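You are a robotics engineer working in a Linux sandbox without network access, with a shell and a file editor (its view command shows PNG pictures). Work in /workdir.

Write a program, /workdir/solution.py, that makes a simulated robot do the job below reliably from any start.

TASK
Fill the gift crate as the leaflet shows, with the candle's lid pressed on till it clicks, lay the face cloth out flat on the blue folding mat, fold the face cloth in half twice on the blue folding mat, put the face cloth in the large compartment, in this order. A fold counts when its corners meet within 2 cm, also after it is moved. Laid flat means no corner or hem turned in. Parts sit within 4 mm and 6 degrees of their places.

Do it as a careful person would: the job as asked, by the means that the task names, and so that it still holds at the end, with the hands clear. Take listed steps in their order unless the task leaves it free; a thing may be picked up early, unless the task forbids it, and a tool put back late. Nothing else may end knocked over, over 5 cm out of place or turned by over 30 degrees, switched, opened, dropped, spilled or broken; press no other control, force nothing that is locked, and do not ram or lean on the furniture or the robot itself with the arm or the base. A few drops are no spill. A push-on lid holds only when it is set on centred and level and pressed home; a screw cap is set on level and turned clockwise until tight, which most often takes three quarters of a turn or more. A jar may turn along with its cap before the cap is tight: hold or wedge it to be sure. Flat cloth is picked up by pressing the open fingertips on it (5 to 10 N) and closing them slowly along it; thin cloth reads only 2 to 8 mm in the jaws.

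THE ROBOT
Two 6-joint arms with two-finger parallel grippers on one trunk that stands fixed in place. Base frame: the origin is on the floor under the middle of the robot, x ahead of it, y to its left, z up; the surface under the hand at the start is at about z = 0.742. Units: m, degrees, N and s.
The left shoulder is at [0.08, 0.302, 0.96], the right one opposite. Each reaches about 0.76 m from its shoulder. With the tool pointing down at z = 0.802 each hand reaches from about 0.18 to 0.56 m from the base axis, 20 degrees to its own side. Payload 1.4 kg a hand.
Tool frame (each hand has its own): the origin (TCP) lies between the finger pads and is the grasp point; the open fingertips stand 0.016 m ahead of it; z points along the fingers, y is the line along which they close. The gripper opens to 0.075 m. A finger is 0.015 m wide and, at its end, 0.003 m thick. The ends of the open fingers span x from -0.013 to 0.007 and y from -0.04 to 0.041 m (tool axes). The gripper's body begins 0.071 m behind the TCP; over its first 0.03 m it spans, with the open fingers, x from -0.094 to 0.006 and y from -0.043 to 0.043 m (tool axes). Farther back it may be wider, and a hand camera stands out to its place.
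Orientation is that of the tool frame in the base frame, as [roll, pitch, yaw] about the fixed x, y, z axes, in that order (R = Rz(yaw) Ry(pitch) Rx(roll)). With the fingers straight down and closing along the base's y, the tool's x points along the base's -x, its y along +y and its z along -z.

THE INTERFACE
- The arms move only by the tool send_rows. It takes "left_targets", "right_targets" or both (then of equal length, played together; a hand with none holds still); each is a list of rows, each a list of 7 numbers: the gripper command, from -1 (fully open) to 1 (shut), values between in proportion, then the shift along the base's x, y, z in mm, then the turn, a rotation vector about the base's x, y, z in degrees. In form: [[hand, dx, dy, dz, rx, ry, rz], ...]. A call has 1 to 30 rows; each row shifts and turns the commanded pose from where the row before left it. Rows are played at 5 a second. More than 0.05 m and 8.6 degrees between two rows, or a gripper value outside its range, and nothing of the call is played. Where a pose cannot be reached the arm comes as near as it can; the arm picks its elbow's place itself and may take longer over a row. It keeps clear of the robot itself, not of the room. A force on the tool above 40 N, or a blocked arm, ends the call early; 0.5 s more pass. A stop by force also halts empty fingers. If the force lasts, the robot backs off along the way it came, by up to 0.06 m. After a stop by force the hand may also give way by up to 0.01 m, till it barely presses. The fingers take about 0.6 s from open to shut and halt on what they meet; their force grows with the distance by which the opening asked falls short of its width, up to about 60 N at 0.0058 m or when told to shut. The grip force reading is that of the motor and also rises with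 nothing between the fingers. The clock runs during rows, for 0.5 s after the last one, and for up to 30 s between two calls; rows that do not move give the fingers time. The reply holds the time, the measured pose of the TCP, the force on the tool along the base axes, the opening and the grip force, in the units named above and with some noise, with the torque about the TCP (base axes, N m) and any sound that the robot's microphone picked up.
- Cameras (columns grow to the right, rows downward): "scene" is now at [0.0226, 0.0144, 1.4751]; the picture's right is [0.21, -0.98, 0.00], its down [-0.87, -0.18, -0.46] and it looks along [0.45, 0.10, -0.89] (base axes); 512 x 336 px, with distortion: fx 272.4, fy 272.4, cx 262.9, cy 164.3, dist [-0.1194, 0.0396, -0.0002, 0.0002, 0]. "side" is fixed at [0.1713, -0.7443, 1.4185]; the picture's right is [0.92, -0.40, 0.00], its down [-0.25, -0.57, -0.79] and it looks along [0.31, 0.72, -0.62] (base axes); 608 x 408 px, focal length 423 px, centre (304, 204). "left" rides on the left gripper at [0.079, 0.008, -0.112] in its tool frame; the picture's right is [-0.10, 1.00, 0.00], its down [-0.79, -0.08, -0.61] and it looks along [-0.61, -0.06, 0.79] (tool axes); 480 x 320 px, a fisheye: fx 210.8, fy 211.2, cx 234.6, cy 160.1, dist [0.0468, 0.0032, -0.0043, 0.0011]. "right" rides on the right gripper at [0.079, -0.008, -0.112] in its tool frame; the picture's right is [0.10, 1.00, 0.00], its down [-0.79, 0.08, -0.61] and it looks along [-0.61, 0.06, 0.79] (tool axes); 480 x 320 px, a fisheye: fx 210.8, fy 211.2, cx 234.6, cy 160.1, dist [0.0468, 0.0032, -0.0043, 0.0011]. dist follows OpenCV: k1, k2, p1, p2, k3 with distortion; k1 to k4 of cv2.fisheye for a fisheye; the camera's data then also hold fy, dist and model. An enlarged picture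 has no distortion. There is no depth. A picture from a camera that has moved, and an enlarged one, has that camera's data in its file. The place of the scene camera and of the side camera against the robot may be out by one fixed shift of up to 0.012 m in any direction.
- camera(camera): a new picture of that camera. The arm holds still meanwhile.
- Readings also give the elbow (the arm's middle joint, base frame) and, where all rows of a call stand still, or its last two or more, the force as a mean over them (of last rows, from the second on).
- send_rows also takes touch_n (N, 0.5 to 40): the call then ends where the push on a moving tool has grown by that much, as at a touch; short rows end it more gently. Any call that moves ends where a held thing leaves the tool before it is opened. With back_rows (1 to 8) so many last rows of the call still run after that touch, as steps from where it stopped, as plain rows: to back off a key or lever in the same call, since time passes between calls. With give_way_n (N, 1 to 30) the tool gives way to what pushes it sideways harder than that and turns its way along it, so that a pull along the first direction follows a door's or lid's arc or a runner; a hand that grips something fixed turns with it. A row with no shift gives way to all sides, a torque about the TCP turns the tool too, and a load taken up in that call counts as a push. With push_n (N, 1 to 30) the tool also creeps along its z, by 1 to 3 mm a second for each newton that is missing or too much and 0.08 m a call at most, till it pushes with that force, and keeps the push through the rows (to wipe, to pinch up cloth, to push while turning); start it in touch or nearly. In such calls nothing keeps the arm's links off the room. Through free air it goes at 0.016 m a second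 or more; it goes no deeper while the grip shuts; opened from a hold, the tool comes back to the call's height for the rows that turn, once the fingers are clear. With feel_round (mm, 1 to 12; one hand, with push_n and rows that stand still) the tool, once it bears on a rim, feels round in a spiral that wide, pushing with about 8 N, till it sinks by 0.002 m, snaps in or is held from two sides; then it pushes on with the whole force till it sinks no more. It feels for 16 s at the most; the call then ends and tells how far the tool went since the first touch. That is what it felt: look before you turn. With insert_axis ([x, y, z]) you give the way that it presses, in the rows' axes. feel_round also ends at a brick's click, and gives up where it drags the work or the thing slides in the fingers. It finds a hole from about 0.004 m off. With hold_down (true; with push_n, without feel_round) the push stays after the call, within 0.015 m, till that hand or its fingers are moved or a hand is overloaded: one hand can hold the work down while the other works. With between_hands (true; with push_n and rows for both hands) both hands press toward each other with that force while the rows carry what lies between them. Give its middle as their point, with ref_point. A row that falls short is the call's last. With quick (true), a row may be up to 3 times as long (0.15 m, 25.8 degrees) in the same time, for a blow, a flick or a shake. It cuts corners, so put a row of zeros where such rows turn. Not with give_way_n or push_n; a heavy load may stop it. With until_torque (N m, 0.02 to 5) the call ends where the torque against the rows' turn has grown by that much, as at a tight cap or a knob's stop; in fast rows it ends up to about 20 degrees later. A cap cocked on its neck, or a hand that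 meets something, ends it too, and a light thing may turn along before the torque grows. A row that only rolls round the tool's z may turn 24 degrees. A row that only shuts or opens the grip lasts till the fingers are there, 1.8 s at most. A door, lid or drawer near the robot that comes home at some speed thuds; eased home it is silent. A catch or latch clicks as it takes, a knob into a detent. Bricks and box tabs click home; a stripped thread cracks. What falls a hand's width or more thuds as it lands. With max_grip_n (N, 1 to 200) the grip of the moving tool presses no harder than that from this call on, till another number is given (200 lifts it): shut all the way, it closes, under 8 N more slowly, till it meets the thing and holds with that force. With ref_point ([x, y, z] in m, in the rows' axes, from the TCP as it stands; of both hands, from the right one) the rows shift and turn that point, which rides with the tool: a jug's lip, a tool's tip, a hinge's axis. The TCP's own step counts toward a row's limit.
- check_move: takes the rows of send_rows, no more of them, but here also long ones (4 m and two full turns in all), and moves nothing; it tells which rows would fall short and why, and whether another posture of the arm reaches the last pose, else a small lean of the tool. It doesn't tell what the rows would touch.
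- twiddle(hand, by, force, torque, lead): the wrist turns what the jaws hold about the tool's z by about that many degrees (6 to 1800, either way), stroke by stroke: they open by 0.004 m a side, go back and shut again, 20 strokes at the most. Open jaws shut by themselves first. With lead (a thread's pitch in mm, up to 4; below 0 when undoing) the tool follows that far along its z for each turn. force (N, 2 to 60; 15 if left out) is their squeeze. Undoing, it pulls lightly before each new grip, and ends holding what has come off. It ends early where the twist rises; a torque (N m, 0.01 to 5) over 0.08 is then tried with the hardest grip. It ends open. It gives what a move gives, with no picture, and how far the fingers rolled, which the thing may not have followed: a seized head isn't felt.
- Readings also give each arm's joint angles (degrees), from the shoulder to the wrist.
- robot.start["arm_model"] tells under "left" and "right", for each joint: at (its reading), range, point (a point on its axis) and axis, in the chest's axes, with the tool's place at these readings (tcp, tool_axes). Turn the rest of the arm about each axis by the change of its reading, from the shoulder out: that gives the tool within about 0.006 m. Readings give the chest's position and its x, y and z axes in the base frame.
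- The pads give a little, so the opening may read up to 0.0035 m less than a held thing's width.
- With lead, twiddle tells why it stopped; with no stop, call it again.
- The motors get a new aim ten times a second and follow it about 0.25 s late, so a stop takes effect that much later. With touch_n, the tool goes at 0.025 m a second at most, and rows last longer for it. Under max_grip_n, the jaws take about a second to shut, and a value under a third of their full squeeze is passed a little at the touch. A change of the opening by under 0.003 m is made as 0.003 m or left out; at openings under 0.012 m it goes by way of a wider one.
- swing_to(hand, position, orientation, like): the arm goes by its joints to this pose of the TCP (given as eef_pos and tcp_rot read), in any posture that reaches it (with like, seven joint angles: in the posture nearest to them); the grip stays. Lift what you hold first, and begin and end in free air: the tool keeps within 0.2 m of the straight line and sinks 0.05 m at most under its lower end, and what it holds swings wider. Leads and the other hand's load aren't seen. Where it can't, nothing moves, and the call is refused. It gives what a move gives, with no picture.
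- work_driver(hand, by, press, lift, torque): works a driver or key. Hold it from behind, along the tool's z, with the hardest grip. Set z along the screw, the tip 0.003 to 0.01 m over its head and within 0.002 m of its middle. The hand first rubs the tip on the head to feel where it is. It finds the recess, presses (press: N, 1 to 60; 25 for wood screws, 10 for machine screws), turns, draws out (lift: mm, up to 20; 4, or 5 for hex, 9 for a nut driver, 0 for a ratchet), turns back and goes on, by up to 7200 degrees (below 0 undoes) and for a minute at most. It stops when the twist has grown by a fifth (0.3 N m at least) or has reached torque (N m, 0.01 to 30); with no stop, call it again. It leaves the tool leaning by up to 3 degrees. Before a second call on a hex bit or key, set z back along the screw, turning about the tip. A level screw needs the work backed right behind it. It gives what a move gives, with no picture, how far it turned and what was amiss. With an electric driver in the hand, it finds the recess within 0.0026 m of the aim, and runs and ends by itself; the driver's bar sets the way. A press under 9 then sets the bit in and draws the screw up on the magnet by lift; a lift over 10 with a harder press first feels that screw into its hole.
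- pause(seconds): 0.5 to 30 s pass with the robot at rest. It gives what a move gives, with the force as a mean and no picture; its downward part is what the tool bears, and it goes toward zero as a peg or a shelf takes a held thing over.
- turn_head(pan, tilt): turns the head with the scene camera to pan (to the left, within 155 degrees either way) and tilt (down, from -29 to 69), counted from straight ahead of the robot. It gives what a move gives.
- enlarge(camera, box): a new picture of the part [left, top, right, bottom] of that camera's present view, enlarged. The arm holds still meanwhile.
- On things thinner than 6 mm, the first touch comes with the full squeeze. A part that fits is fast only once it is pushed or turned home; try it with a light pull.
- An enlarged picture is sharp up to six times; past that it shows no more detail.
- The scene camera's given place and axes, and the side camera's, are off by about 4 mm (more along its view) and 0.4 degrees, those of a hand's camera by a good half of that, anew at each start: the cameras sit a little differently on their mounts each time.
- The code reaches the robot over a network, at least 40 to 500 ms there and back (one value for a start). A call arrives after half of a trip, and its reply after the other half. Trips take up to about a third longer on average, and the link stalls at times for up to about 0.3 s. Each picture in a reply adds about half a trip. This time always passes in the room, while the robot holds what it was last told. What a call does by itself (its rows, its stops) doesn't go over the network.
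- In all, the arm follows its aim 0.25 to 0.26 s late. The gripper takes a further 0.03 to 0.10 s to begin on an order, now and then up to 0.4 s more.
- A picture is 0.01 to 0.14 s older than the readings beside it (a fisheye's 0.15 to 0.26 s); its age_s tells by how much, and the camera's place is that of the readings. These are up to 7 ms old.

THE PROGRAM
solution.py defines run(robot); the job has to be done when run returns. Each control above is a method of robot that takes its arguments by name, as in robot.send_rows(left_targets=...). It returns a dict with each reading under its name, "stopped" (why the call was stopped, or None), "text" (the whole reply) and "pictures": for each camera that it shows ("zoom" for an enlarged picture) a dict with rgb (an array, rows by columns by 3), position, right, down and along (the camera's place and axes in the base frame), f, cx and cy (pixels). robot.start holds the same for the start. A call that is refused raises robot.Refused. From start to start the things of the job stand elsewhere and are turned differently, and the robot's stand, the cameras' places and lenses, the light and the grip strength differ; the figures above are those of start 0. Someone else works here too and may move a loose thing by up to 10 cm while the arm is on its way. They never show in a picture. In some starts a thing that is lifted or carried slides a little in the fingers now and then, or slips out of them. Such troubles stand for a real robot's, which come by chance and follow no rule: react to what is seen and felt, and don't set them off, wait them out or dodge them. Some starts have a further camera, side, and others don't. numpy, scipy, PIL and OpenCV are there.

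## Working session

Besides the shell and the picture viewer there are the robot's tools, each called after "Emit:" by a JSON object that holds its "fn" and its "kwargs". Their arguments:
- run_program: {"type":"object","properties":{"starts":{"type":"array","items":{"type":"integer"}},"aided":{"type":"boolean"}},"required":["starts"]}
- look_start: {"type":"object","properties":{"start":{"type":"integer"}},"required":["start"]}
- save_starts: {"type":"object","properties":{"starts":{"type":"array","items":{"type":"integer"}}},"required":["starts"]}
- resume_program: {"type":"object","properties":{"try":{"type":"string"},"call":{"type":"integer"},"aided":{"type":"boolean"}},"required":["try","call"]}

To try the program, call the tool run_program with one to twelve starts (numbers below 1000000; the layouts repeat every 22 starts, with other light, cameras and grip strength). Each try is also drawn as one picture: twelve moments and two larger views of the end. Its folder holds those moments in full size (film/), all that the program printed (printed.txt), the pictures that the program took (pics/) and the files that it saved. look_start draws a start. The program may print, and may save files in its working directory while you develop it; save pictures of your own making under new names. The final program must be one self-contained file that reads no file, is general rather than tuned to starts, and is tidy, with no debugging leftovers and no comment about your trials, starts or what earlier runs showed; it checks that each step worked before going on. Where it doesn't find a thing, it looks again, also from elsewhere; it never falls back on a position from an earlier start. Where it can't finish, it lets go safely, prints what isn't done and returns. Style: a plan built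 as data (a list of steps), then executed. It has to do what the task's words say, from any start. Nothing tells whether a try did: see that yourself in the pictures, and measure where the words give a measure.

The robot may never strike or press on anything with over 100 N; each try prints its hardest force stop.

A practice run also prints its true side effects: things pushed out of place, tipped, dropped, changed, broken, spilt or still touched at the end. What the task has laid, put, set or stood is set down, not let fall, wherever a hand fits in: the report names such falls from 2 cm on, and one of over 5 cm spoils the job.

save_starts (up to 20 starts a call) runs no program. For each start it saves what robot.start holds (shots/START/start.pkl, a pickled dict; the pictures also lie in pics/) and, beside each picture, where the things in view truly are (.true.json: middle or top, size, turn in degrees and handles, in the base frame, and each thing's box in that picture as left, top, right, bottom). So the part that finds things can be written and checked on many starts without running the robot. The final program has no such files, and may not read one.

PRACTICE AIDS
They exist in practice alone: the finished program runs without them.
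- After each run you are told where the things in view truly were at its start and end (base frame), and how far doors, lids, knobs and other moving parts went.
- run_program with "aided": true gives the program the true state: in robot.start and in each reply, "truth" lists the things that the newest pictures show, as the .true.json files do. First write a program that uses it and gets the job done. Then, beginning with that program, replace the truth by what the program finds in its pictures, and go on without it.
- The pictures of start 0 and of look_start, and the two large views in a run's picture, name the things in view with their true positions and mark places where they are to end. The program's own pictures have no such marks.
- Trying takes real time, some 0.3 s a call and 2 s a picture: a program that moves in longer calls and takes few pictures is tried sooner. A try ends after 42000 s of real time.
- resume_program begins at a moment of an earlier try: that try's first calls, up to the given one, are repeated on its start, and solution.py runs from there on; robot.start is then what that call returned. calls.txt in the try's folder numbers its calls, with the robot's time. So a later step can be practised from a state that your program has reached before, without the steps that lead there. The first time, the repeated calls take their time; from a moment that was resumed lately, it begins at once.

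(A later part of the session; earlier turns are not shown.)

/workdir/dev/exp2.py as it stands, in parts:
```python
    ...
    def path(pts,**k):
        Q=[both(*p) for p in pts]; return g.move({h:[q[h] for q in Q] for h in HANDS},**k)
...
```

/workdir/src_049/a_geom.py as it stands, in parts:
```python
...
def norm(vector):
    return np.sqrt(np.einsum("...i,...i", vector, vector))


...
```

```bash
cd /workdir && cat > dev/corn.py <<'E'
import sys, numpy as np, itertools
D={1046:[[0.331, -0.266, 0.749], [0.328, -0.271, 0.765], [0.331, -0.259, 0.757], [0.334, -0.261, 0.753]],
1047:[[0.398, -0.311, 0.749], [0.398, -0.32, 0.768], [0.399, -0.308, 0.759], [0.405, -0.307, 0.753]],
1048:[[0.33, -0.261, 0.749], [0.33, -0.266, 0.767], [0.331, -0.252, 0.759], [0.328, -0.255, 0.753]],
1049:[[0.323, -0.174, 0.749], [0.329, -0.162, 0.77], [0.329, -0.16, 0.757], [0.331, -0.162, 0.751]],
1050:[[0.411, -0.307, 0.749], [0.394, -0.31, 0.767], [0.395, -0.3, 0.755], [0.399, -0.298, 0.749]],
1051:[[0.365, -0.125, 0.75], [0.361, -0.11, 0.755], [0.361, -0.105, 0.76], [0.355, -0.117, 0.776]],
1052:[[0.348, -0.153, 0.749], [0.343, -0.154, 0.772], [0.358, -0.145, 0.763], [0.357, -0.151, 0.751]],
1053:[[0.392, -0.266, 0.749], [0.38, -0.265, 0.764], [0.388, -0.254, 0.757], [0.394, -0.262, 0.754]],
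1054:[[0.327, -0.119, 0.749], [0.326, -0.12, 0.769], [0.335, -0.107, 0.76], [0.334, -0.11, 0.754]],
1056:[[0.296, -0.156, 0.749], [0.296, -0.159, 0.77], [0.297, -0.154, 0.761], [0.3, -0.147, 0.752]],
1057:[[0.4, -0.302, 0.749], [0.395, -0.308, 0.769], [0.399, -0.302, 0.761], [0.4, -0.295, 0.753]]}
for s,c in D.items():
    c=np.array(c)*1000; P=list(itertools.combinations(range(4),2))
    print(s,'plan %.1f'%max(np.linalg.norm((c[i]-c[j])[:2]) for i,j in P),'3D %.1f'%max(np.linalg.norm(c[i]-c[j]) for i,j in P),'dz',np.ptp(c[:,2]).round())
E
python3 dev/corn.py; cat runs/050_start1055/printed.txt | uniq -c | head -40; wc -l runs/050_start1055/calls.txt
```

```text
1046 plan 12.4 3D 17.0 dz 16.0
1047 plan 14.8 3D 21.0 dz 19.0
1048 plan 14.0 3D 18.7 dz 18.0
1049 plan 15.2 3D 24.9 dz 21.0
1050 plan 17.5 3D 24.9 dz 18.0
1051 plan 20.4 3D 29.0 dz 26.0
1052 plan 17.5 3D 25.4 dz 23.0
1053 plan 14.3 3D 19.2 dz 15.0
1054 plan 15.8 3D 20.0 dz 20.0
1056 plan 12.6 3D 22.0 dz 21.0
1057 plan 13.9 3D 21.5 dz 20.0
      1 candle: the candle is no longer where it was
      3 candle: the candle is not to be seen
      1 candle: the candle is no longer where it was
      1 lid: the lid is no longer where it was
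     18 lid: the candle is no longer where it was
      1 Could not press the lid on the candle till it clicks: the candle is no longer where it was
     20 lid: the candle is no longer where it was
      1 Could not press the lid on the candle till it clicks: the candle is no longer where it was
     20 lid: the candle is no longer where it was
      1 Could not press the lid on the candle till it clicks: the candle is no longer where it was
     20 lid: the candle is no longer where it was
      1 Could not press the lid on the candle till it clicks: the candle is no longer where it was
     20 lid: the candle is no longer where it was
      1 Could not press the lid on the candle till it clicks: the candle is no longer where it was
     20 lid: the candle is no longer where it was
      1 Could not press the lid on the candle till it clicks: the candle is no longer where it was
      1 Not done: press the lid on the candle till it clicks; lay the face cloth out flat on the mat; fold the face cloth in half; fold the face cloth in half again; put the face cloth in the large compartment; make sure that the crate is still filled as the leaflet shows
3447 runs/050_start1055/calls.txt
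```

View /workdir/runs/050_start1055/film.png

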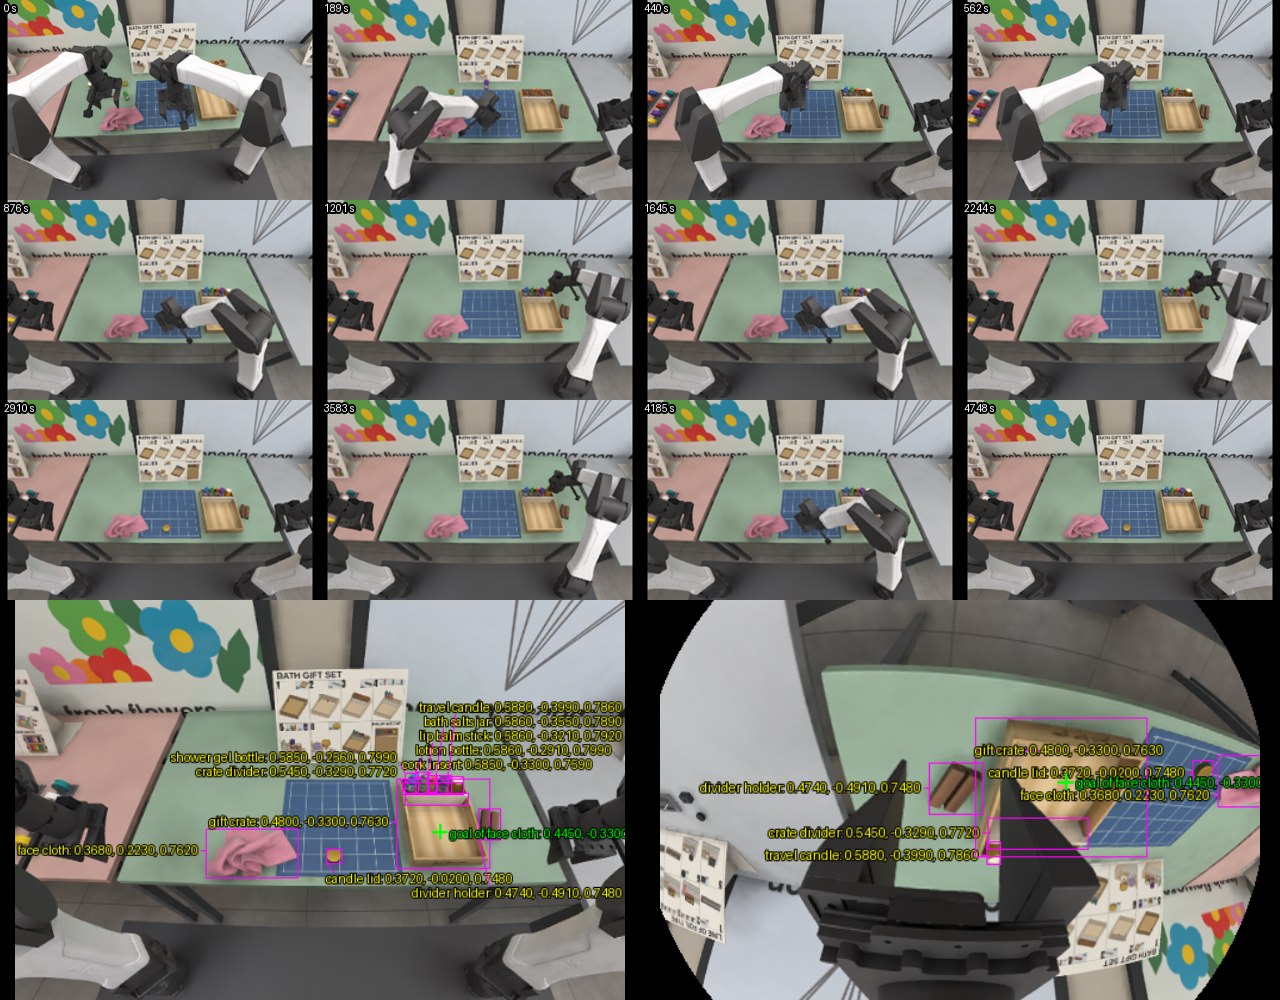

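```bash
cd /workdir; cat src/g_crate.py
```

```text
# ---------------------------------------------------------------- filling the crate

@dataclass
class Fit:
    """Where a part belongs in its host's frame, how deep its seat is, how the hand may be tilted, the way in,
    and the force in newtons that presses it home.

    Each point of the way says how far the part's low edge is ahead of the side of the mouth and how deep in it,
    in millimetres, and the part's slant and yaw in degrees. The low edge dips in short of that side and is pushed
    against it, which the soft wrist allows; then the part is brought level.
    """
    host: str
    place: Pose
    depth: float
    tilts: tuple
    way: tuple
    force: float = 8


FITS = {
    "divider": Fit("crate", level((0.066, 0, CRATE_FLOOR), 90), 0.040, (-20, 30),
                   ((-2, 6, 5, 0), (6, 7, 5, 0), (6, 9, 1.5, 0), (6, 10, -1, 0),
                    (6, 11, -1.5, 1.2), (6, 12, -2, -1.2), (3, 15, -1, 0))),
    "insert": Fit("crate", level((0.1022, 0, CRATE_FLOOR), -90), 0.040, (0, 45),
                  ((-4, 6, 5, 0), (4, 7, 5, 0), (4, 9, 1.5, 0), (3, 13, -1, 0))),
    "lid": Fit("candle", Pose((0, 0, 0.0365)), 0.0075, (15, 35), ((-3, 3.5, -12, 0), (1, 4.5, -12, 0), (2, 4.5, -4, 0), (1, 5.5, 0, 0)), 28),
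    **{name: Fit("insert", Pose((x / 1000, 0, 0.012)), 0.014, (30, 40),
                 ((-0.15 * radius, 3.5, 18, 0), (2, 5.5, 18, 0), (3, 5.5, 18, 0), (3, 8, 0, 0)), 28 if name == "candle" else 8)
       for name, (x, radius) in HOLES.items()}}

GRIP_FORCE = 40
CRATE_LEEWAY = 0.043


class Packer:
    """Puts the parts in their places. The right hand seats them; what it can't take as it lies goes by way of the mat."""

    def __init__(self, bench):
        self.bench, self.rig, self.parts = bench, bench.rig, bench.parts
        self.presses = self.slides = self.failures = 0
        self.crate_spot = self.carry = None

    def pack(self, name):
        part, trouble = self.parts[name], None
        self.crate_spot = self.crate_spot or self.parts["crate"].pose
        self.rig.snapped, self.presses, self.slides, self.failures = False, 0, 0, 0
        for _ in range(20):
            try:
                if trouble:
                    self.free_hands()
                    self.bench.find(self.parts["crate"])
                    self.bench.survey(self.parts["crate"], part)
                    self.bench.find(part, self.goal(part), mistrust=0.04 * min(self.failures - 1, 4))
                trouble = None
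                if not self.is_home(part):
                    self.advance(part)
                if self.is_home(part):
                    part.seated_in = self.parts[FITS[name].host]
                    if part.round:
                        part.pose = self.goal(part).at_height(part.pose.p[2])
                    return
            except Failed as failure:
                trouble, self.failures = failure, self.failures + 1
                print(f"{name}: {trouble}")
        raise trouble or Failed(f"the {name} does not sit in its place")

    def goal(self, part):
        fit = FITS[part.name]
        return self.parts[fit.host].pose @ fit.place

    def entering(self, part, goal, onward, ahead, dip, slant, yaw=0):
        """The part's pose at a point of its way into the goal."""
        fit = FITS[part.name]
        turn = about(UP, yaw) @ about(np.cross(UP, onward), slant)
        edge = onward * part.half[0] * np.sign(fit.way[0][2])
        return Pose(goal.p + (fit.depth - dip / 1000) * UP + ahead / 1000 * onward + edge - turn @ edge, turn @ goal.R)

    def entries(self, part, goal):
        """The part's poses right over the goal, ready to enter it with one or the other end first."""
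        ways = [self.parts["crate"].pose.R[:, 0]] * 2 if part.round else [goal.R[:, 0], -goal.R[:, 0]]
        return stack([self.entering(part, goal, onward, 0, -10, FITS[part.name].way[0][2]) for onward in ways])

    def is_home(self, part):
        off, top = self.goal(part).inv() @ part.pose, 2 * part.middle
        if part.name == "lid":
            return self.rig.snapped and norm(off.p) < 0.009 and (off.lean < 3.5 or self.presses > 2)
        turn = 0 if part.round else abs(wrap(off.yaw, 180 if part.name == "divider" else 360))
        return norm(off(top) - top) < 0.0045 and abs(off.p[2]) < 0.0035 and max(off.lean, turn) < 4

    def stages(self, part):
        """Poses on a free spot of the mat that both hands reach well."""
        mat, things = self.bench.mat, self.bench.things(part)
        spots = mat([(x, y, 0) for x in np.arange(-0.11, 0.1, 0.02) for y in np.arange(-0.1, 0.1, 0.02)])
        room = np.min([thing.distance(spots + 0.01 * UP) for thing in things], 0)
        spot = spots[np.argmin(norm(spots[:, :2] - (0.37, 0)) - 3 * np.minimum(room, 0.11))]
        poses = [level(spot, yaw) for yaw in ([0] if part.round else range(0, 360, 60))]
        if part.round and part.fallen:
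            poses += [part.resting(spot, pose.R) for pose in resting_poses(part, True)[::4]]
        return poses

    def advance(self, part):
        """Takes the part one stretch toward its place, or first slides what is out of reach nearer."""
        bench, fit, crate = self.bench, FITS[part.name], self.parts["crate"]
        off = self.goal(part).inv() @ part.pose
        entered = part.round and norm(off.p[:2]) < 0.005 and off.p[2] < 0.7 * fit.depth
        # the candle and its lid sit so tight that pulling them out again would take the insert along
        if entered and (self.presses < 2 or part.name == "candle") or self.rig.snapped and norm(off.p) < 0.015:
            self.press(part)
            return
        planner = Planner(part, bench.arms, bench.things(part), self.failures)
        if self.slide(crate, partial(self.cost_with_crate_at, part)):
            return
        if not (part.fallen and part.round) and self.slide(part, planner.cost_to_take):
            return
        if part.fallen and not part.round:
            self.stand_up(part, planner.hand_over())
            return
        goal = self.goal(part)
        carry = self.carry = planner.carry(goal, self.entries(part, goal), fit.tilts, self.stages(part))
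        if carry is None:
            self.drag(part)
            return
        self.pick(part, carry)
        self.presses = self.failures = 0
        if carry.final:
            self.seat(carry.arm, self.parts[fit.host].pose.inv() @ carry.place)
        else:
            self.set_down(carry.arm, carry.place)

    def cost_with_crate_at(self, part, pose):
        """How hard it is to seat the part with the crate at this pose. At full stretch a hand presses outward as well as down."""
        crate, arm = self.parts["crate"], self.bench.arms["right"]
        moved, candle = pose.p - self.crate_spot.p, pose @ FITS["insert"].place @ FITS["candle"].place
        if norm(moved) > CRATE_LEEWAY and pose is not crate.pose:
            return np.inf
        cost = pose.angle_to(crate.pose) / 3 + 200 * max(0, moved[1]) + 300 * max(0, norm((candle.p - arm.chain.base)[:2]) - 0.535)
        if part.name == "divider":
            goal = pose @ FITS[part.name].place
            cost += Planner(part, self.bench.arms, []).rate("right", goal, self.entries(part, goal))[0].min()
        return cost

    def approach(self, arm, part, grip, width):
        """Brings the hand over the grip and finds the part anew with the hand's own camera."""
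        tool = part.pose @ grip
        centres, radii, _ = HAND_BALLS[arm.hand]
        rise = part.pose(part.hull)[:, 2].max() + 0.015 - (tool(centres)[:, 2] - radii).min()
        self.bench.hover(arm, tool.raised(max(rise, 0.03)), width)
        hull, things = part.pose(part.hull), self.bench.things(part)
        view = self.rig.look(arm.hand, hull if part.round else None, 0.02)
        hidden = np.any([thing.blocks(thing.pose, hull, view.pose.p) for thing in things], 0).mean() > 0.75
        askew = np.abs(part.pose.R[2]).max() < 0.998
        leeway = doubt(4, 4 if part.round or askew else 2, 3 if askew else 0.3, 2 * part.shows_yaw(part.pose))
        if not self.bench.accept(part, track(view, part, part.pose, leeway, things)) and not hidden:
            # a picture from the head leaves open how far along its line of sight a part lies
            view, ray = self.rig.look(arm.hand), unit(part.pose(part.middle) - self.rig.head.pose.p)
            guesses = [part.pose.shifted(0.01 * step * ray) for step in range(-4, 6)]
            self.bench.accept(part, best_of(track(view, part, guess, leeway, things) for guess in guesses), SURE)
            raise Failed(f"the {part.name} is no longer where it was")
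        tool = part.pose @ grip
        self.rig.guide(arm, [tool.raised(max(rise - 0.01, 0.02)), tool], ease=3)
        if norm(arm.pose.p - tool.p) > 0.007:
            raise Failed(f"the hand did not get to the {part.name}")

    def slide(self, part, cost_at):
        """Draws the part over the table with shut fingertips, if that brings it into easier reach."""
        mat = Part("mat", "mat", [box(*1000 * MAT_HALF, (-5, 0))], pose=self.bench.mat)
        plan = plan_slide(part, self.bench.arms, self.bench.things(part) + [mat], cost_at, 3 * max(0.3, 1 + self.slides - self.failures))
        if plan is None:
            return False
        self.slides += 1
        arm, tool, shift, end = plan
        self.approach(arm, part, part.pose.inv() @ tool, 0.0)
        tool, way, steps = arm.aim, unit(shift), np.arange(0.003, 0.03, 0.001)
        gaps = hand_clearance(arm, stack([tool.shifted((step - 0.003) * way) for step in steps]), 0, [part])[0]
        bearing_down = tool.raised(-hooks_of(part)[2])
        drawn = bearing_down.shifted(shift + steps[np.argmax(gaps <= 0)] * way)
        self.rig.guide(arm, [bearing_down, drawn], 0.03 if part.round else 0.07, rows=2)
        short, eased = np.clip((drawn.p - arm.pose.p) @ way, 0, 0.015), drawn.shifted(-0.006 * way)
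        self.rig.guide(arm, [drawn.shifted(short * way)] * 2 + [eased, eased.at_height(tool.p[2] + 0.035)], 0.07, rows=2)
        likely, other = (part.pose, end) if part.round else (end, part.pose)
        self.bench.settle(part, likely)
        self.bench.find(part, other)
        return True

    def drag(self, part):
        """Shuts the jaws on a fallen part, even askew, and drags it toward the free spot of the mat; failing that, slides it nearer."""
        plan = part.round and plan_drag(part, self.bench.arms, self.bench.things(part), self.stages(part)[0].p)
        if not plan:
            shoulders = np.array([arm.chain.base for arm in self.bench.arms.values()])
            if self.slide(part, lambda pose: 400 * norm(pose(part.middle) - shoulders).min()):
                return
            raise Failed(f"there is no way to take the {part.name} as it lies")
        arm, width, tool, shift = plan
        self.approach(arm, part, part.pose.inv() @ tool, width)
        self.rig.grip({arm.hand: 0.0}, max_grip_n=GRIP_FORCE)
        self.rig.guide(arm, [arm.aim.raised(0.003), arm.aim.shifted(shift + 0.003 * UP)], 0.07, ease=2)
        self.rig.grip({arm.hand: width})
        self.rig.guide(arm, arm.aim.raised(0.05))
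        self.bench.settle(part, part.pose.shifted(shift))
        self.bench.find(part)

    def stand_up(self, part, carries):
        """Takes up the fallen divider or insert, passes it to the other hand in the air, and stands it on the mat."""
        if carries is None:
            raise Failed(f"there is no way to take the {part.name} as it lies")
        bench, (giving, taking) = self.bench, carries
        giver, taker = giving.arm, taking.arm
        self.carry = replace(giving, place=Pose(R=about(EX, roll_of(part))))
        self.pick(part, replace(giving, grip=giving.grip.shifted(-0.003 * part.pose.R[2])))
        bench.hover(giver, giving.place @ giver.held.inv())
        self.measure_load(giver, self.rig.look(giver.hand), 3, slack=3)
        self.rig.guide(giver, giving.place @ giver.held.inv(), ease=2)
        part.pose = giver.pose @ giver.held
        tool = part.pose @ taking.grip
        bench.travel({giver.hand: giver.aim, taker.hand: tool.shifted(-0.06 * tool.R[:, 2])}, {taker.hand: min(taking.hold.width + 0.039, FULL_OPENING)})
        self.rig.guide(taker, tool, ease=3)
        self.seize(part, taking)
        self.carry, giver.load = taking, None
        self.rig.grip({giver.hand: FULL_OPENING})
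        self.rig.guide(giver, giver.aim.shifted(-0.05 * giver.aim.R[:, 2]))
        bench.travel({taker.hand: taker.aim})
        self.put_aside(taker)
        bench.find(part)

    def pick(self, part, carry):
        self.approach(carry.arm, part, carry.grip, carry.hold.width + carry.hold.spare)
        self.seize(part, carry)

    def seize(self, part, carry):
        arm, hold = carry.arm, carry.hold
        self.rig.grip({arm.hand: 0.0}, max_grip_n=GRIP_FORCE)
        widest = 2 * part.half[0] if part.round else hold.width
        if not max(hold.width - 0.008, 0.0015) < arm.opening < widest + 0.004:
            raise Failed(f"the jaws did not close on the {part.name}")
        # the jaws centre the part and turn it square to themselves
        slack = (part.pose @ carry.grip).twist_to(arm.pose) * (1, 0, 1, 0, 1, 0)
        arm.load, arm.held = part, carry.grip.nudged(slack).inv()

    def measure_load(self, arm, view, leeway, slack=0.8, aloft=True):
        """Finds how the load truly lies in the jaws. It can slide along the pads and turn about their normal, aloft even by much."""
        part, axes = arm.load, arm.pose.R
        if arm.opening < 0.0015:
            raise Failed(f"the {part.name} has slipped out of the jaws")
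        guess = arm.pose @ arm.held
        swing = np.r_[np.cross(axes[:, 1], guess(part.middle) - arm.pose.p), axes[:, 1]] * np.radians(1)
        freedoms = np.array([np.r_[axes[:, 0], 0, 0, 0] / 1000, np.r_[axes[:, 2], 0, 0, 0] / 1000, swing])
        slack = doubt(slack, slack, 0.6 * slack, 0 if part.round else slack)

        def fitted(sizes, sag=0, turn=0):
            start = displaced(part, guess, np.r_[-sag * axes[2, ::2], turn] @ freedoms)
            return track(view, part, start, freedoms.T @ np.diag(np.square(sizes)) @ freedoms + slack, self.bench.things())

        near, far = fitted(np.multiply(leeway, (1, 1, 1.5))), fitted(np.minimum(np.multiply(leeway, (3, 3, 9)), 9))
        if aloft and leeway and max(near.quality, far.quality) < (0.63 if part.round else 0.56):
            far = best_of(fitted((3, 3, 5), sag, turn) for sag in (0, 9, 18) for turn in range(-24, 25, 12))
        sighting = far if far.quality > near.quality + 0.12 else near
        if sighting.quality > 0.4:
            arm.held = arm.pose.inv() @ sighting.pose
        part.pose = arm.pose @ arm.held

    def sight(self, arm, place, leeway, host=None, aloft=True):
        """Measures the load in the jaws, and the host under it. Returns whether the host is where it was."""
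        part, things, found = arm.load, self.bench.things(), True
        hull = (arm.pose @ arm.held)(part.hull)
        around = place.p + np.array([(x, y, 0.012) for x in (-0.025, 0.025) for y in (-0.045, 0.045)])
        view = self.rig.look(arm.hand, np.r_[hull, around] if part.round else None, 0.01)
        edge_on = part.name == "divider"
        self.measure_load(arm, view, 0 if edge_on else leeway, aloft=aloft)
        if host:
            uncertainty = doubt(1.5 * leeway, 0.75 * leeway, 0.2, 0 if host.round else leeway / 2)
            sighting = track(view, host, host.pose, uncertainty, things)
            if sighting.quality < SURE:
                farther = track(view, host, host.pose, uncertainty + doubt(5, 0, 2 * host.round, 0), things)
                sighting = farther if farther.quality > max(sighting.quality, LIKELY) + 0.12 else sighting
            found = sighting.quality > LIKELY
            if found:
                crate = self.parts["crate"]
                self.bench.settle(crate, crate.pose.shifted(sighting.pose.p - host.pose.p))
                self.bench.settle(host, sighting.pose)
        if edge_on:
            view = self.rig.look("scene", np.r_[hull, place(part.hull)], 0.04)
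            if host and found:
                view.pose = host.pose @ track(view, host, host.pose, doubt(2, 0, 0, 0.5), things).pose.inv() @ view.pose
            self.measure_load(arm, view, max(leeway, 1.5), 0.3 if host else 1.5, aloft)
        return found

    def set_down(self, arm, place):
        self.bench.hover(arm, place.raised(0.02) @ arm.held.inv())
        self.sight(arm, place, 1.5)
        self.rig.guide(arm, [place.raised(height) @ arm.held.inv() for height in (0.012, -0.0005)], 0.05, ease=2)
        self.let_go(arm)

    def let_go(self, arm):
        """Opens the jaws as far as there is room, and rises clear of what they held."""
        part, tool = arm.load, arm.pose
        part.pose, arm.load = tool @ arm.held, None
        widths = np.minimum(arm.opening + np.array([0.016, 0.012, 0.009, 0.006]), FULL_OPENING)
        things = self.bench.things() if part.holes else self.bench.things(part)
        room = hand_clearance(arm, stack([tool] * len(widths)), widths, things)[0]
        self.rig.grip({arm.hand: widths[np.argmax(np.minimum(room, 0.001))]})
        self.rig.guide(arm, tool.raised(part.pose(part.hull)[:, 2].max() + 0.01 - tool(TIP)[2]))

    def free_hands(self):
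        """After a mishap: sets down what is still held, and lifts both hands clear."""
        self.rig.call("pause", seconds=0.5)
        for arm in self.bench.arms.values():
            if arm.load and arm.opening < 0.0015:
                arm.load.pose, arm.load = None, None
            if not arm.load and arm.width == 0:
                self.rig.grip({arm.hand: min(arm.opening + 0.012, FULL_OPENING)})
            if arm.pose.p[2] < 0.88:
                self.rig.move({arm.hand: arm.aim.raised(0.88 - arm.pose.p[2])}, 0.12)
            self.rig.take_bearings(arm)
        for arm in self.bench.arms.values():
            if arm.load:
                self.put_aside(arm)

    def put_aside(self, arm):
        """Sets the load down on the free spot of the mat, the same way up as it was to be carried."""
        spot = self.stages(arm.load)[0].p
        places = stack([arm.load.resting(spot, about(UP, yaw) @ self.carry.place.R) for yaw in range(0, 360, 10)])
        costs = awkwardness(arm, places @ arm.held.inv(), arm.opening + 0.016, self.bench.things(arm.load), 0.02)
        self.set_down(arm, places[costs.argmin()])

    def seat(self, arm, place):
        """Lines the load up by eye over its place in the host's frame, and works it in from a slant."""
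        part, fit, rig = arm.load, FITS[arm.load.name], self.rig
        host, rear = self.parts[fit.host], self.parts["crate"].pose.R[:, 0]
        onward = rear if part.round else (host.pose @ place).R[:, 0] * (1 if arm.held.R[0, 0] > 0 else -1)
        back, _, slant, _ = fit.way[0]

        def tool(*point):
            return self.entering(part, host.pose @ place, onward, *point) @ arm.held.inv()

        def sunk():
            self.sight(arm, host.pose @ place, 1 if part.round else 2, None if host.round else host, aloft=False)
            off = (host.pose @ place).inv() @ part.pose
            high = off.p[2] + (0 if part.round else np.abs(off.R[2, :2]) @ part.half[:2])
            return (fit.depth - high) * (norm(off.p[:2]) < 0.008)

        self.bench.hover(arm, tool(back, -18, slant))
        if not self.sight(arm, host.pose @ place, 2, host):
            raise Failed(f"the {host.name} is no longer where it was")
        for attempt in range(6):
            last = stack([tool(0, 1000 * fit.depth - 3, 0)])
            if arm.margin(last)[0] < 0.3 or np.min(hand_clearance(arm, last, arm.opening, self.bench.things(part))) < -0.0035:
                raise Failed(f"the {part.name} has shifted too far in the jaws")
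            aside = 0.0004 * attempt * direction(137 * attempt)
            for _ in range(3):
                rig.guide(arm, tool(back, -5, slant).shifted(aside), 0.06, ease=3)
                rig.come_to_rest(arm)
                self.sight(arm, host.pose @ place, 0.7, host)
                if norm((part.pose.p - tool(back, -5, slant)(arm.held.p) - aside)[:2]) < 0.0015:
                    break
            rig.guide(arm, [tool(*point).shifted(aside) for point in fit.way], 0.04, rows=2, rest=1)
            if sunk() > (0.002 if host.round else 0.003):
                bias = (0.0005 * onward + 0.0012 * rear) * (not host.round)
                rig.guide(arm, tool(0, 1000 * fit.depth + 1.5, 0).shifted(bias), 0.05, ease=2)
                if sunk() > max(fit.depth - 0.006, 0.003):
                    break
            rig.guide(arm, arm.aim.raised(tool(0, -10, 0).p[2] - arm.aim.p[2]), 0.08, ease=2)
            self.sight(arm, host.pose @ place, 2, host)
        else:
            raise Failed(f"the {part.name} did not go in")
        self.let_go(arm)
        if host.round:
            self.press(part)
        else:
            self.inspect(part)

    def press(self, part):
        """Presses on the part's top with shut fingertips, toward its high side."""
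        arm = self.bench.arms["right"]
        top = part.pose(2 * part.middle) - 0.07 * at_height(part.pose.R[:, 2], 0)
        out = bearing(top - arm.chain.base)
        axes = [attitude(out, tilt, roll) for tilt in range(10, 41, 5) for roll in range(-90, 91, 30)]
        tools = stack([Pose(top - R @ TIP, R) for R in axes])
        things = self.bench.things(part, self.parts["candle"])
        tool = tools[np.argmin(awkwardness(arm, tools.raised(-0.008), 0, things, 0.03) + 20 * tools.R[:, 2, 2])]
        self.approach(arm, part, part.pose.inv() @ tool, 0.0)
        force, (way, share) = FITS[part.name].force + 2 * min(self.presses, 2), arm.way_to_press()
        self.rig.play({arm.hand: []}, 20, push_n=share * force, insert_axis=way.tolist())
        self.presses += 1
        # the command has crept far along the way and must come back along it, or the fingertips drag the part aside
        self.rig.play({arm.hand: [arm.command.shifted(-back * way) for back in np.linspace(0, 0.025 + 0.002 * force, 6)[1:]]})
        self.rig.take_bearings(arm)
        self.inspect(part)

    def review(self, part):
        """Finds how the part and all that it sits in truly lie; returns whether the part shows."""
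        guesses, lean = [level(at_height(part.pose.p, TABLE_Z), part.pose.yaw)], 0
        if part.name in FITS:
            self.review(self.parts[FITS[part.name].host])
            goal = self.goal(part)
            guesses, lean = ([guesses[0].at_height(goal.p[2])], 0) if part.seated_in else ([goal, part.pose], 1.5)
        if part.round and part.seated_in:
            return True
        return self.bench.accept(part, self.bench.close_look(part, guesses, doubt(2.5, lean, lean, 0 if part.round else 1)))

    def inspect(self, part):
        self.bench.travel({})
        if not self.review(part):
            raise Failed(f"the {part.name} is not seen in its place")

    def confirm(self):
        """Checks that all that was packed still shows in its place."""
        crate, things = self.parts["crate"], self.bench.things()
        self.bench.find(crate)
        view = self.rig.look("scene", crate.pose(crate.hull), 0.035)
        astray = [part.name for part in map(self.parts.get, FITS) if track(view, part, part.pose, doubt(1.5, 1.5, 1, 0), things).quality < 0.33]
        if astray:
            raise Failed("out of place: " + ", ".join(astray))
```

```bash
cd /workdir && cat src/j_main.py; sed -n 150,330p runs/050_start1055/calls.txt | cut -c1-120 | awk '{printf "%s | ", $0} END {print ""}' | cut -c1-6000
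```

```text
# ---------------------------------------------------------------- the job

GIFTS = ("lip balm", "lotion", "shower gel", "candle", "bath salts")
SETBACKS = 6


@dataclass
class Step:
    """A step of the job. Its action checks its own result; if that fails, the job goes on so many steps back."""
    words: str
    action: callable
    back: int = 0


def make_plan(bench, packer, folder):
    return [
        Step("calibrate the cameras and arms on the folding mat", bench.calibrate),
        Step("find the crate and what goes in it", bench.survey),
        Step("slide the divider into its slots", partial(packer.pack, "divider")),
        Step("lay the cork insert behind the divider", partial(packer.pack, "insert")),
        Step("find the gifts again", bench.survey),
        *(Step(f"stand the {name} in its hole", partial(packer.pack, name)) for name in GIFTS),
        Step("press the lid on the candle till it clicks", partial(packer.pack, "lid")),
        Step("lay the face cloth out flat on the mat", folder.spread),
        Step("fold the face cloth in half", partial(folder.fold, 1), back=1),
        Step("fold the face cloth in half again", partial(folder.fold, 2), back=2),
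        Step("put the face cloth in the large compartment", folder.stow, back=3),
        Step("make sure that the crate is still filled as the leaflet shows", packer.confirm),
    ]


def run(robot):
    bench = Bench(robot)
    packer, folder = Packer(bench), Folder(bench)
    plan, done, setbacks = make_plan(bench, packer, folder), 0, 0
    while done < len(plan) and setbacks < SETBACKS:
        step = plan[done]
        try:
            step.action()
            done += 1
        except Exception as failure:
            print(f"Could not {step.words}: {failure}")
            done, setbacks = done - step.back, setbacks + 1
            try:
                packer.free_hands()
                bench.travel({})
            except Exception as failure:
                print(f"Could not clear the hands: {failure}")
    print("Not done: " + "; ".join(step.words for step in plan[done:]) if done < len(plan) else "All steps are done.")
150 256.5 s send_rows | 151 256.7 s enlarge | 152 262.1 s send_rows | 153 262.3 s enlarge | 154 263.9 s send_rows | 155 264.1 s enlarge | 156 265.6 s send_rows | 157 266.7 s send_rows | 158 270.0 s send_rows | 159 270.2 s enlarge | 160 270.6 s enlarge | 161 271.0 s enlarge | 162 275.3 s send_rows | 163 275.5 s enlarge | 164 277.6 s send_rows | 165 279.2 s send_rows | 166 284.0 s send_rows | 167 284.2 s enlarge | 168 286.2 s send_rows | 169 288.6 s send_rows | 170 289.7 s send_rows | 171 296.0 s send_rows | 172 296.3 s enlarge | 173 298.4 s send_rows | 174 299.9 s send_rows | 175 305.4 s send_rows | 176 305.6 s enlarge | 177 307.6 s send_rows | 178 307.8 s enlarge | 179 312.7 s send_rows | 180 312.9 s enlarge | 181 315.9 s send_rows | 182 316.1 s enlarge | 183 317.4 s send_rows | 184 318.3 s send_rows | 185 321.3 s send_rows | 186 321.5 s enlarge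 | 187 321.9 s enlarge | 188 322.2 s enlarge | 189 327.0 s send_rows | 190 327.2 s enlarge | 191 327.6 s camera | 192 329.2 s pause | 193 330.3 s send_rows | 194 331.4 s send_rows | 195 335.2 s send_rows | 196 335.4 s enlarge | 197 335.8 s enlarge | 198 336.1 s enlarge | 199 336.4 s enlarge | 200 337.0 s enlarge | 201 337.3 s enlarge | 202 337.7 s enlarge | 203 338.0 s enlarge | 204 338.4 s enlarge | 205 338.7 s enlarge | 206 339.0 s enlarge | 207 339.3 s enlarge | 208 340.2 s camera | 209 344.0 s send_rows | 210 345.6 s turn_head | 211 345.9 s camera | 212 346.2 s enlarge | 213 346.5 s enlarge | 214 348.2 s turn_head | 215 348.4 s camera | 216 352.3 s send_rows | 217 353.9 s turn_head | 218 354.2 s camera | 219 354.5 s enlarge | 220 354.8 s enlarge | 221 356.6 s turn_head | 222 356.8 s camera | 223 359.5 s send_rows | 224 359.7 s camera | 225 360.0 s camera | 226 362.7 s send_rows | 227 365.6 s send_rows | 228 365.8 s camera | 229 366.1 s camera | 230 368.8 s send_rows | 231 370.4 s pause | 232 370.6 s enlarge | 233 370.9 s enlarge | 234 371.3 s enlarge | 235 371.6 s enlarge | 236 372.1 s enlarge | 237 372.5 s enlarge | 238 372.9 s enlarge | 239 373.2 s enlarge | 240 373.5 s enlarge | 241 373.8 s enlarge | 242 374.1 s enlarge | 243 374.5 s enlarge | 244 375.4 s enlarge | 245 376.8 s camera | 246 380.6 s send_rows | 247 382.3 s turn_head | 248 382.5 s camera | 249 382.8 s enlarge | 250 383.1 s enlarge | 251 384.9 s turn_head | 252 385.1 s camera | 253 388.9 s send_rows | 254 390.5 s turn_head | 255 390.7 s camera | 256 391.1 s enlarge | 257 391.4 s enlarge | 258 393.1 s turn_head | 259 393.4 s camera | 260 396.1 s send_rows | 261 396.3 s camera | 262 396.6 s camera | 263 399.3 s send_rows | 264 402.1 s send_rows | 265 402.3 s camera | 266 402.6 s camera | 267 405.3 s send_rows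 | 268 412.4 s send_rows | 269 412.6 s enlarge | 270 414.7 s send_rows | 271 417.5 s send_rows | 272 420.6 s send_rows | 273 421.9 s send_rows | 274 423.2 s send_rows | 275 427.4 s send_rows | 276 427.6 s enlarge | 277 428.0 s enlarge | 278 428.3 s enlarge | 279 428.6 s enlarge | 280 429.0 s enlarge | 281 429.3 s enlarge | 282 429.6 s enlarge | 283 430.4 s enlarge | 284 431.6 s camera | 285 435.5 s send_rows | 286 437.1 s turn_head | 287 437.3 s camera | 288 437.6 s enlarge | 289 438.1 s enlarge | 290 439.8 s turn_head | 291 440.1 s camera | 292 443.9 s send_rows | 293 445.5 s turn_head | 294 445.7 s camera | 295 446.1 s enlarge | 296 446.4 s enlarge | 297 448.1 s turn_head | 298 448.3 s camera | 299 451.3 s send_rows | 300 451.5 s camera | 301 451.8 s camera | 302 454.7 s send_rows | 303 457.6 s send_rows | 304 457.8 s camera | 305 458.1 s camera | 306 460.8 s send_rows | 307 462.4 s pause | 308 462.6 s enlarge | 309 463.0 s enlarge | 310 463.3 s enlarge | 311 463.7 s enlarge | 312 464.3 s enlarge | 313 464.6 s enlarge | 314 465.0 s enlarge | 315 465.3 s enlarge | 316 465.6 s enlarge | 317 465.9 s enlarge | 318 466.3 s enlarge | 319 466.6 s enlarge | 320 467.4 s camera | 321 471.5 s send_rows | 322 473.1 s turn_head | 323 473.3 s camera | 324 473.6 s enlarge | 325 473.9 s enlarge | 326 475.7 s turn_head | 327 475.9 s camera | 328 479.6 s send_rows | 329 481.2 s turn_head | 330 481.4 s camera | 
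```

```bash
cd /workdir && cat src/f_bench.py
```

```text
# ---------------------------------------------------------------- the workplace

PARKED = {hand: Pose((0.26, 0.50 * SIDE[hand], 0.95), attitude(0, 10)) for hand in HANDS}
HEAD_TILT = 54
SURE, LIKELY = 0.68, 0.5

# hand poses for calibration: offset from the mat's middle (y toward the hand's side), inward heading, tilt
CALIBRATION = (((-0.02, 0.16, 0.14), 40, 10), ((0.06, 0.16, 0.12), 0, 25), ((0.11, 0.16, 0.12), 35, 35),
               ((0.0, 0.15, 0.12), 95, 15), ((-0.07, 0.15, 0.12), 40, 25))


class Bench:
    """Knows what stands where on the table, and takes the hands about among it."""

    def __init__(self, robot):
        self.rig = Rig(robot)
        self.arms = self.rig.arms
        self.parts = make_parts()
        self.fixtures = {"trunk": Part("trunk", "", [box((0, 160), 420, (700, 970))], pose=Pose()),
                         "holder": Part("holder", "", [box(45, 25, (0, 17))], holes=[box(50, 7, (5, 30))]),
                         "leaflet": Part("leaflet", "white", [box(3, 210, (0, 300))]),
                         "heap": Part("heap", "cloth", [cylinder(90, (0, 35)), cylinder(60, (0, 55))])}
        self.mat = None

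    def things(self, *but):
        return [thing for thing in (*self.parts.values(), *self.fixtures.values())
                if thing.pose is not None and thing not in but]

    def find_mat(self):
        """Finds the mat and fixes the head camera's seat by its grid. Returns points of bare table."""
        rig = self.rig
        rig.move(PARKED)
        table = CHART[100:350:10, 80:620:10].reshape(-1, 3) + TABLE_Z * UP
        for pan in (0, 15, -15):
            whole = rig.turn_head(pan, HEAD_TILT)
            rig.balance("scene", whole, table)
            rough = rough_mat(whole)
            if rough is None:
                continue
            view = rig.look("scene", rough([(x, y, 0) for x in (-0.18, 0.18) for y in (-0.19, 0.19)]))
            camera = locate_camera(view, rough, 0.015, 1.5)
            if camera is not None:
                seen = view.reported @ camera.inv() @ rough
                self.mat = level(view.on_plane(view.project(seen.p), MAT_Z), seen.yaw)
                rig.head_seat = view.reported.inv() @ self.mat @ rough.inv() @ camera
                self.note_fixtures(rig.place_camera("scene", whole))
                return table[whole.lookup(shrink(whole.mask("table"), 5), whole.project(table))]
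        raise Failed("the folding mat is not to be seen")

    def note_fixtures(self, view):
        foot = leaflet_foot(view, self.mat)
        self.fixtures["leaflet"].pose = foot and foot @ Pose(R=about(EY, 15))
        cloth = CHART[largest_blob(shrink(chart_of(view, view.mask("cloth"), TABLE_Z + 0.02), 5))]
        self.fixtures["heap"].pose = level(at_height(cloth.mean(0), TABLE_Z)) if len(cloth) else None

    def calibrate(self):
        """Ties the head camera and both arms to the mat's grid."""
        table = self.find_mat()
        for index, (offset, heading, tilt) in enumerate(CALIBRATION * 2):
            poses = {}
            for hand, arm in self.arms.items():
                pose = Pose(self.mat(np.multiply(offset, (1, SIDE[hand], 1 + index // 5 * 0.3))),
                            attitude(-heading * SIDE[hand], tilt))
                nearer = stack([pose.shifted(-0.01 * step * EX) for step in range(20)])
                poses[hand] = nearer[np.argmax(arm.margin(nearer) > 5)]
            self.rig.move(poses, ease=4)
            for hand, arm in self.arms.items():
                view = self.rig.look(hand)
                if index == 0:
                    self.rig.balance(hand, view, table)
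                camera = locate_camera(view, self.mat)
                if camera is not None:
                    arm.learn(camera)
            if index >= 4 and all(len(arm.sightings) >= 4 for arm in self.arms.values()):
                return
        raise Failed("the hand cameras can't make out the mat's grid")

    def travel(self, targets, widths=None, ease=0):
        """Takes the hands over everything to their targets; a hand with no target is parked."""
        paths = {}
        for hand, arm in self.arms.items():
            target = targets.get(hand, PARKED[hand])
            if hand in targets or norm(target.p - arm.aim.p) > 0.01:
                paths[hand] = plan_way(arm, target, self.things(arm.load))
        stopped = paths and self.rig.move(paths, ease=ease, widths=widths)
        if stopped:
            raise Failed(f"a hand was stopped on its way: {stopped}")

    def hover(self, arm, pose, width=None):
        """Takes the hand to the pose and lets it come to rest there."""
        self.travel({arm.hand: pose}, {arm.hand: arm.width if width is None else width}, ease=4)
        self.rig.come_to_rest(arm)

    def settle(self, part, pose):
        """Notes the part's pose; what is seated in it goes along."""
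        for other in self.parts.values():
            if other.seated_in is part:
                self.settle(other, pose @ part.pose.inv() @ other.pose)
        part.pose = pose

    def close_look(self, part, poses, leeway=None):
        """The best sighting of the part near one of the poses in an enlarged picture from the head."""
        view = self.rig.look("scene", poses[0](part.hull), 0.035)
        leeway = doubt(5, 1, 0, 4 * part.shows_yaw(poses[0])) if leeway is None else leeway
        return best_of(track(view, part, pose, leeway, self.things()) for pose in poses)

    def accept(self, part, sighting, least=LIKELY):
        """Notes where the part is if the sighting is good enough; returns whether it is."""
        good = sighting is not None and sighting.quality > least
        if good:
            self.settle(part, sighting.pose)
        return good

    def tiles(self, x=0.12):
        return [self.rig.look("scene", self.mat([(x, y + 0.2, 0), (x, y - 0.2, 0), (x + 0.24, y, 0.03), (x - 0.27, y, 0)]))
                for y in (0.38, 0, -0.38)]

    def outlooks(self):
        """Sets of pictures of the table: from the head, from the head turned to each side, and from the hands."""
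        self.travel({})
        yield self.tiles() + self.tiles(-0.08)
        yield [self.rig.look("scene")]
        for hand, side in SIDE.items():
            self.travel({hand: Pose((0.36, 0.05 * side, 0.95), attitude(0, 20))})
            self.rig.turn_head(35 * side, HEAD_TILT)
            views = [self.rig.look("scene", (x, 0.58 * side, TABLE_Z), 0.16) for x in (0.35, 0.65)]
            self.rig.turn_head(0, HEAD_TILT)
            yield views
        for heading in (-25, 25):
            self.travel({hand: Pose((0.5, 0.3 * side, 0.93), attitude(heading * side, 10)) for hand, side in SIDE.items()})
            views = [self.rig.look(hand) for hand in HANDS]
            self.travel({})
            yield views

    def search(self, part, views):
        """Close sightings of whatever may be the part in these pictures."""
        others = self.things(part)
        if part.name == "divider" and self.fixtures["holder"].pose:
            blinds = self.things(part, self.parts["crate"])
            rough = [pose for fallen in (False, True) for pose in rough_poses(views, part, blinds, fallen)[:1]]
            return [fit_patch(self.rig.look("scene", pose(part.hull), 0.06), part, pose, others) for pose in rough]
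        rough = []
        for fallen in (False,) if part.name in ("crate", "lid") else (False, True):
            spotted = sorted(filter(None, (spot(view, part, others, fallen) for view in views)), key=lambda sighting: -sighting.evidence)
            rough += [sighting.pose for sighting in spotted if sighting.quality > 0.35][:2]
        if part.name == "crate":
            return [self.close_look(part, [pose]) for pose in rough]
        return [fit_edges(self.rig.look("scene", pose(part.hull), 0.045), part, pose, others) for pose in rough]

    def find(self, part, *guesses, mistrust=0.0):
        """Looks for the part where it was, then at the guesses and all over the table, any way up.

        Mistrust makes it look longer, and counts against sightings that leave the part where it was.
        """
        def judged(sighting):
            unmoved = part.pose is not None and norm(sighting.pose(part.middle) - part.pose(part.middle)) < 0.012
            return replace(sighting, quality=sighting.quality - mistrust * unmoved)

        self.travel({})
        best = part.pose and judged(self.close_look(part, [part.pose]))
        if self.accept(part, best, SURE):
            return
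        best = best_of([best] + [judged(self.close_look(part, [pose])) for pose in guesses])
        for views in self.outlooks():
            best = best_of([best, *map(judged, self.search(part, views))])
            if self.accept(part, best, 0.6 + mistrust):
                return
        if not self.accept(part, best, LIKELY - mistrust):
            raise Failed(f"the {part.name} is not to be seen")

    def survey(self, *but):
        """Brings the poses of the crate and the loose parts up to date."""
        self.travel({})
        views = self.tiles()
        loose = [part for part in self.parts.values() if not part.seated_in and part not in but]
        # a part that stands behind another shows more surely once the other is known
        for _ in range(2):
            loose = [part for part in loose
                     if not self.accept(part, best_of(spot(view, part, self.things()) for view in views), SURE)]
        for part in loose:
            if part.pose is None or self.close_look(part, [part.pose]).quality < 0.35:
                self.find(part)
        holder = self.fixtures["holder"]
        holder.pose = holder.pose or self.parts["divider"].pose.at_height(TABLE_Z)
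```

```bash
cd /workdir && cat dev/show.py; ls runs/050_start1055/pics | grep png | sed -n 85,110p | tr '\n' ' '; ls runs/050_start1055/film
```

```text
# show.py rundir out cols scale calls(e.g. 5-20,33)
import sys; sys.path.insert(0,'/workdir/dev')
from rig import *
def sheet(ims,out,cols,w=512,h=340):
    M=np.zeros((h*((len(ims)+cols-1)//cols),w*cols,3),np.uint8)
    for k,(n,im) in enumerate(ims):
        s=min(w/im.shape[1],h/im.shape[0]); im=cv2.resize(im,(int(im.shape[1]*s),int(im.shape[0]*s)),interpolation=cv2.INTER_AREA if s<1 else cv2.INTER_CUBIC)
        cv2.putText(im,str(n),(3,14),0,.5,(255,255,255),3);cv2.putText(im,str(n),(3,14),0,.5,(255,0,0),1)
        M[k//cols*h:k//cols*h+im.shape[0],k%cols*w:k%cols*w+im.shape[1]]=im
    cv2.imwrite(out,M[...,::-1])
if __name__=='__main__':
    cols=int(sys.argv[1]); sc=float(sys.argv[2]); ims=[]
    for a in sys.argv[3:]:
        d,sel=(a+':1-9999').split(':')[:2]; C=calls('/workdir/runs/'+d.replace('_','_start'))
        for part in sel.split(','):
            x=[int(v) for v in part.split('-')]
            for j,c in enumerate(C):
                i=c[2].get('n',j)
                if x[0]<=i<=x[-1]:
                    for k,p in unpack(c[2])['pictures'].items(): ims.append((f'{d} #{i}',p['rgb']))
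    sheet(ims,'/workdir/view/a.png',cols,int(512*sc),int(340*sc)); print(len(ims))
1061_zoom.png 1062_zoom.png 1063_zoom.png 1064_zoom.png 1065_zoom.png 1067_zoom.png 1072_zoom.png 1076_zoom.png 1081_zoom.png 1082_zoom.png 1083_zoom.png 1084_zoom.png 1085_zoom.png 1086_zoom.png 1087_zoom.png 1088_zoom.png 1089_zoom.png 1090_zoom.png 1091_zoom.png 1092_zoom.png 1093_zoom.png 1094_zoom.png 1096_zoom.png 1100_zoom.png 1104_zoom.png 1109_zoom.png 00_0s.png
01_189s.png
02_440s.png
03_562s.png
04_876s.png
05_1201s.png
06_1645s.png
07_2244s.png
08_2910s.png
09_3583s.png
10_4185s.png
11_4748s.png
```

```bash
cd /workdir && cat > dev/showp.py <<'E'
# showp.py cols scale 050_1055:330-420  (pictures from pics/ of self-contained runs)
import sys,glob,os,re; sys.path.insert(0,'/workdir/dev')
import numpy as np, cv2
def sheet(ims,out,cols,w=512,h=340):
    M=np.zeros((h*((len(ims)+cols-1)//cols),w*cols,3),np.uint8)
    for k,(n,im) in enumerate(ims):
        s=min(w/im.shape[1],h/im.shape[0]); im=cv2.resize(im,(int(im.shape[1]*s),int(im.shape[0]*s)),interpolation=cv2.INTER_AREA if s<1 else cv2.INTER_CUBIC)
        cv2.putText(im,str(n),(3,14),0,.5,(255,255,255),3);cv2.putText(im,str(n),(3,14),0,.5,(0,0,255),1)
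        M[k//cols*h:k//cols*h+im.shape[0],k%cols*w:k%cols*w+im.shape[1]]=im
    cv2.imwrite(out,M)
cols=int(sys.argv[1]); sc=float(sys.argv[2]); ims=[]
for a in sys.argv[3:]:
    d,sel=a.split(':'); fs=sorted((int(os.path.basename(f).split('_')[0]),f) for f in glob.glob('/workdir/runs/'+d.replace('_','_start')+'/pics/*.png'))
    for part in sel.split(','):
        x=[int(v) for v in part.split('-')]
        ims+=[(f'{d[4:]} #{n}',cv2.imread(f)) for n,f in fs if x[0]<=n<=x[-1]]
sheet(ims,'/workdir/view/a.png',cols,int(512*sc),int(340*sc)); print(len(ims))
E
awk '$1>=330 && $1<=520 && $4!="enlarge"' runs/050_start1055/calls.txt | cut -c1-200 | awk '{printf "%s %s | ", $1,$4} END {print ""}'; python3 dev/showp.py 6 0.5 050_1055:176-191,269,276
```

```text
330 camera | 333 turn_head | 334 camera | 335 send_rows | 336 camera | 337 camera | 338 send_rows | 339 send_rows | 340 camera | 341 camera | 342 send_rows | 343 pause | 357 camera | 358 send_rows | 359 turn_head | 360 camera | 363 turn_head | 364 camera | 365 send_rows | 366 turn_head | 367 camera | 370 turn_head | 371 camera | 372 send_rows | 373 camera | 374 camera | 375 send_rows | 376 send_rows | 377 camera | 378 camera | 379 send_rows | 380 send_rows | 382 camera | 383 pause | 384 send_rows | 385 send_rows | 398 camera | 399 send_rows | 400 turn_head | 401 camera | 404 turn_head | 405 camera | 406 send_rows | 407 turn_head | 408 camera | 411 turn_head | 412 camera | 413 send_rows | 414 camera | 415 camera | 416 send_rows | 417 send_rows | 418 camera | 419 camera | 420 send_rows | 421 send_rows | 423 send_rows | 424 send_rows | 425 send_rows | 427 send_rows | 428 send_rows | 429 send_rows | 430 send_rows | 432 send_rows | 433 send_rows | 434 send_rows | 436 send_rows | 438 send_rows | 440 send_rows | 442 send_rows |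 443 send_rows | 444 send_rows | 448 send_rows | 450 send_rows | 451 send_rows | 452 send_rows | 454 send_rows | 455 send_rows | 456 send_rows | 457 send_rows | 459 camera | 460 pause | 461 send_rows | 462 send_rows | 477 send_rows | 479 send_rows | 480 send_rows | 481 send_rows | 483 pause | 484 send_rows | 485 send_rows | 487 send_rows | 488 send_rows | 489 send_rows | 490 send_rows | 496 send_rows | 498 send_rows | 499 send_rows | 500 send_rows | 502 pause | 503 send_rows | 504 send_rows | 506 send_rows | 507 send_rows | 508 send_rows | 509 send_rows | 515 send_rows | 517 send_rows | 518 send_rows | 519 send_rows | 
9
```

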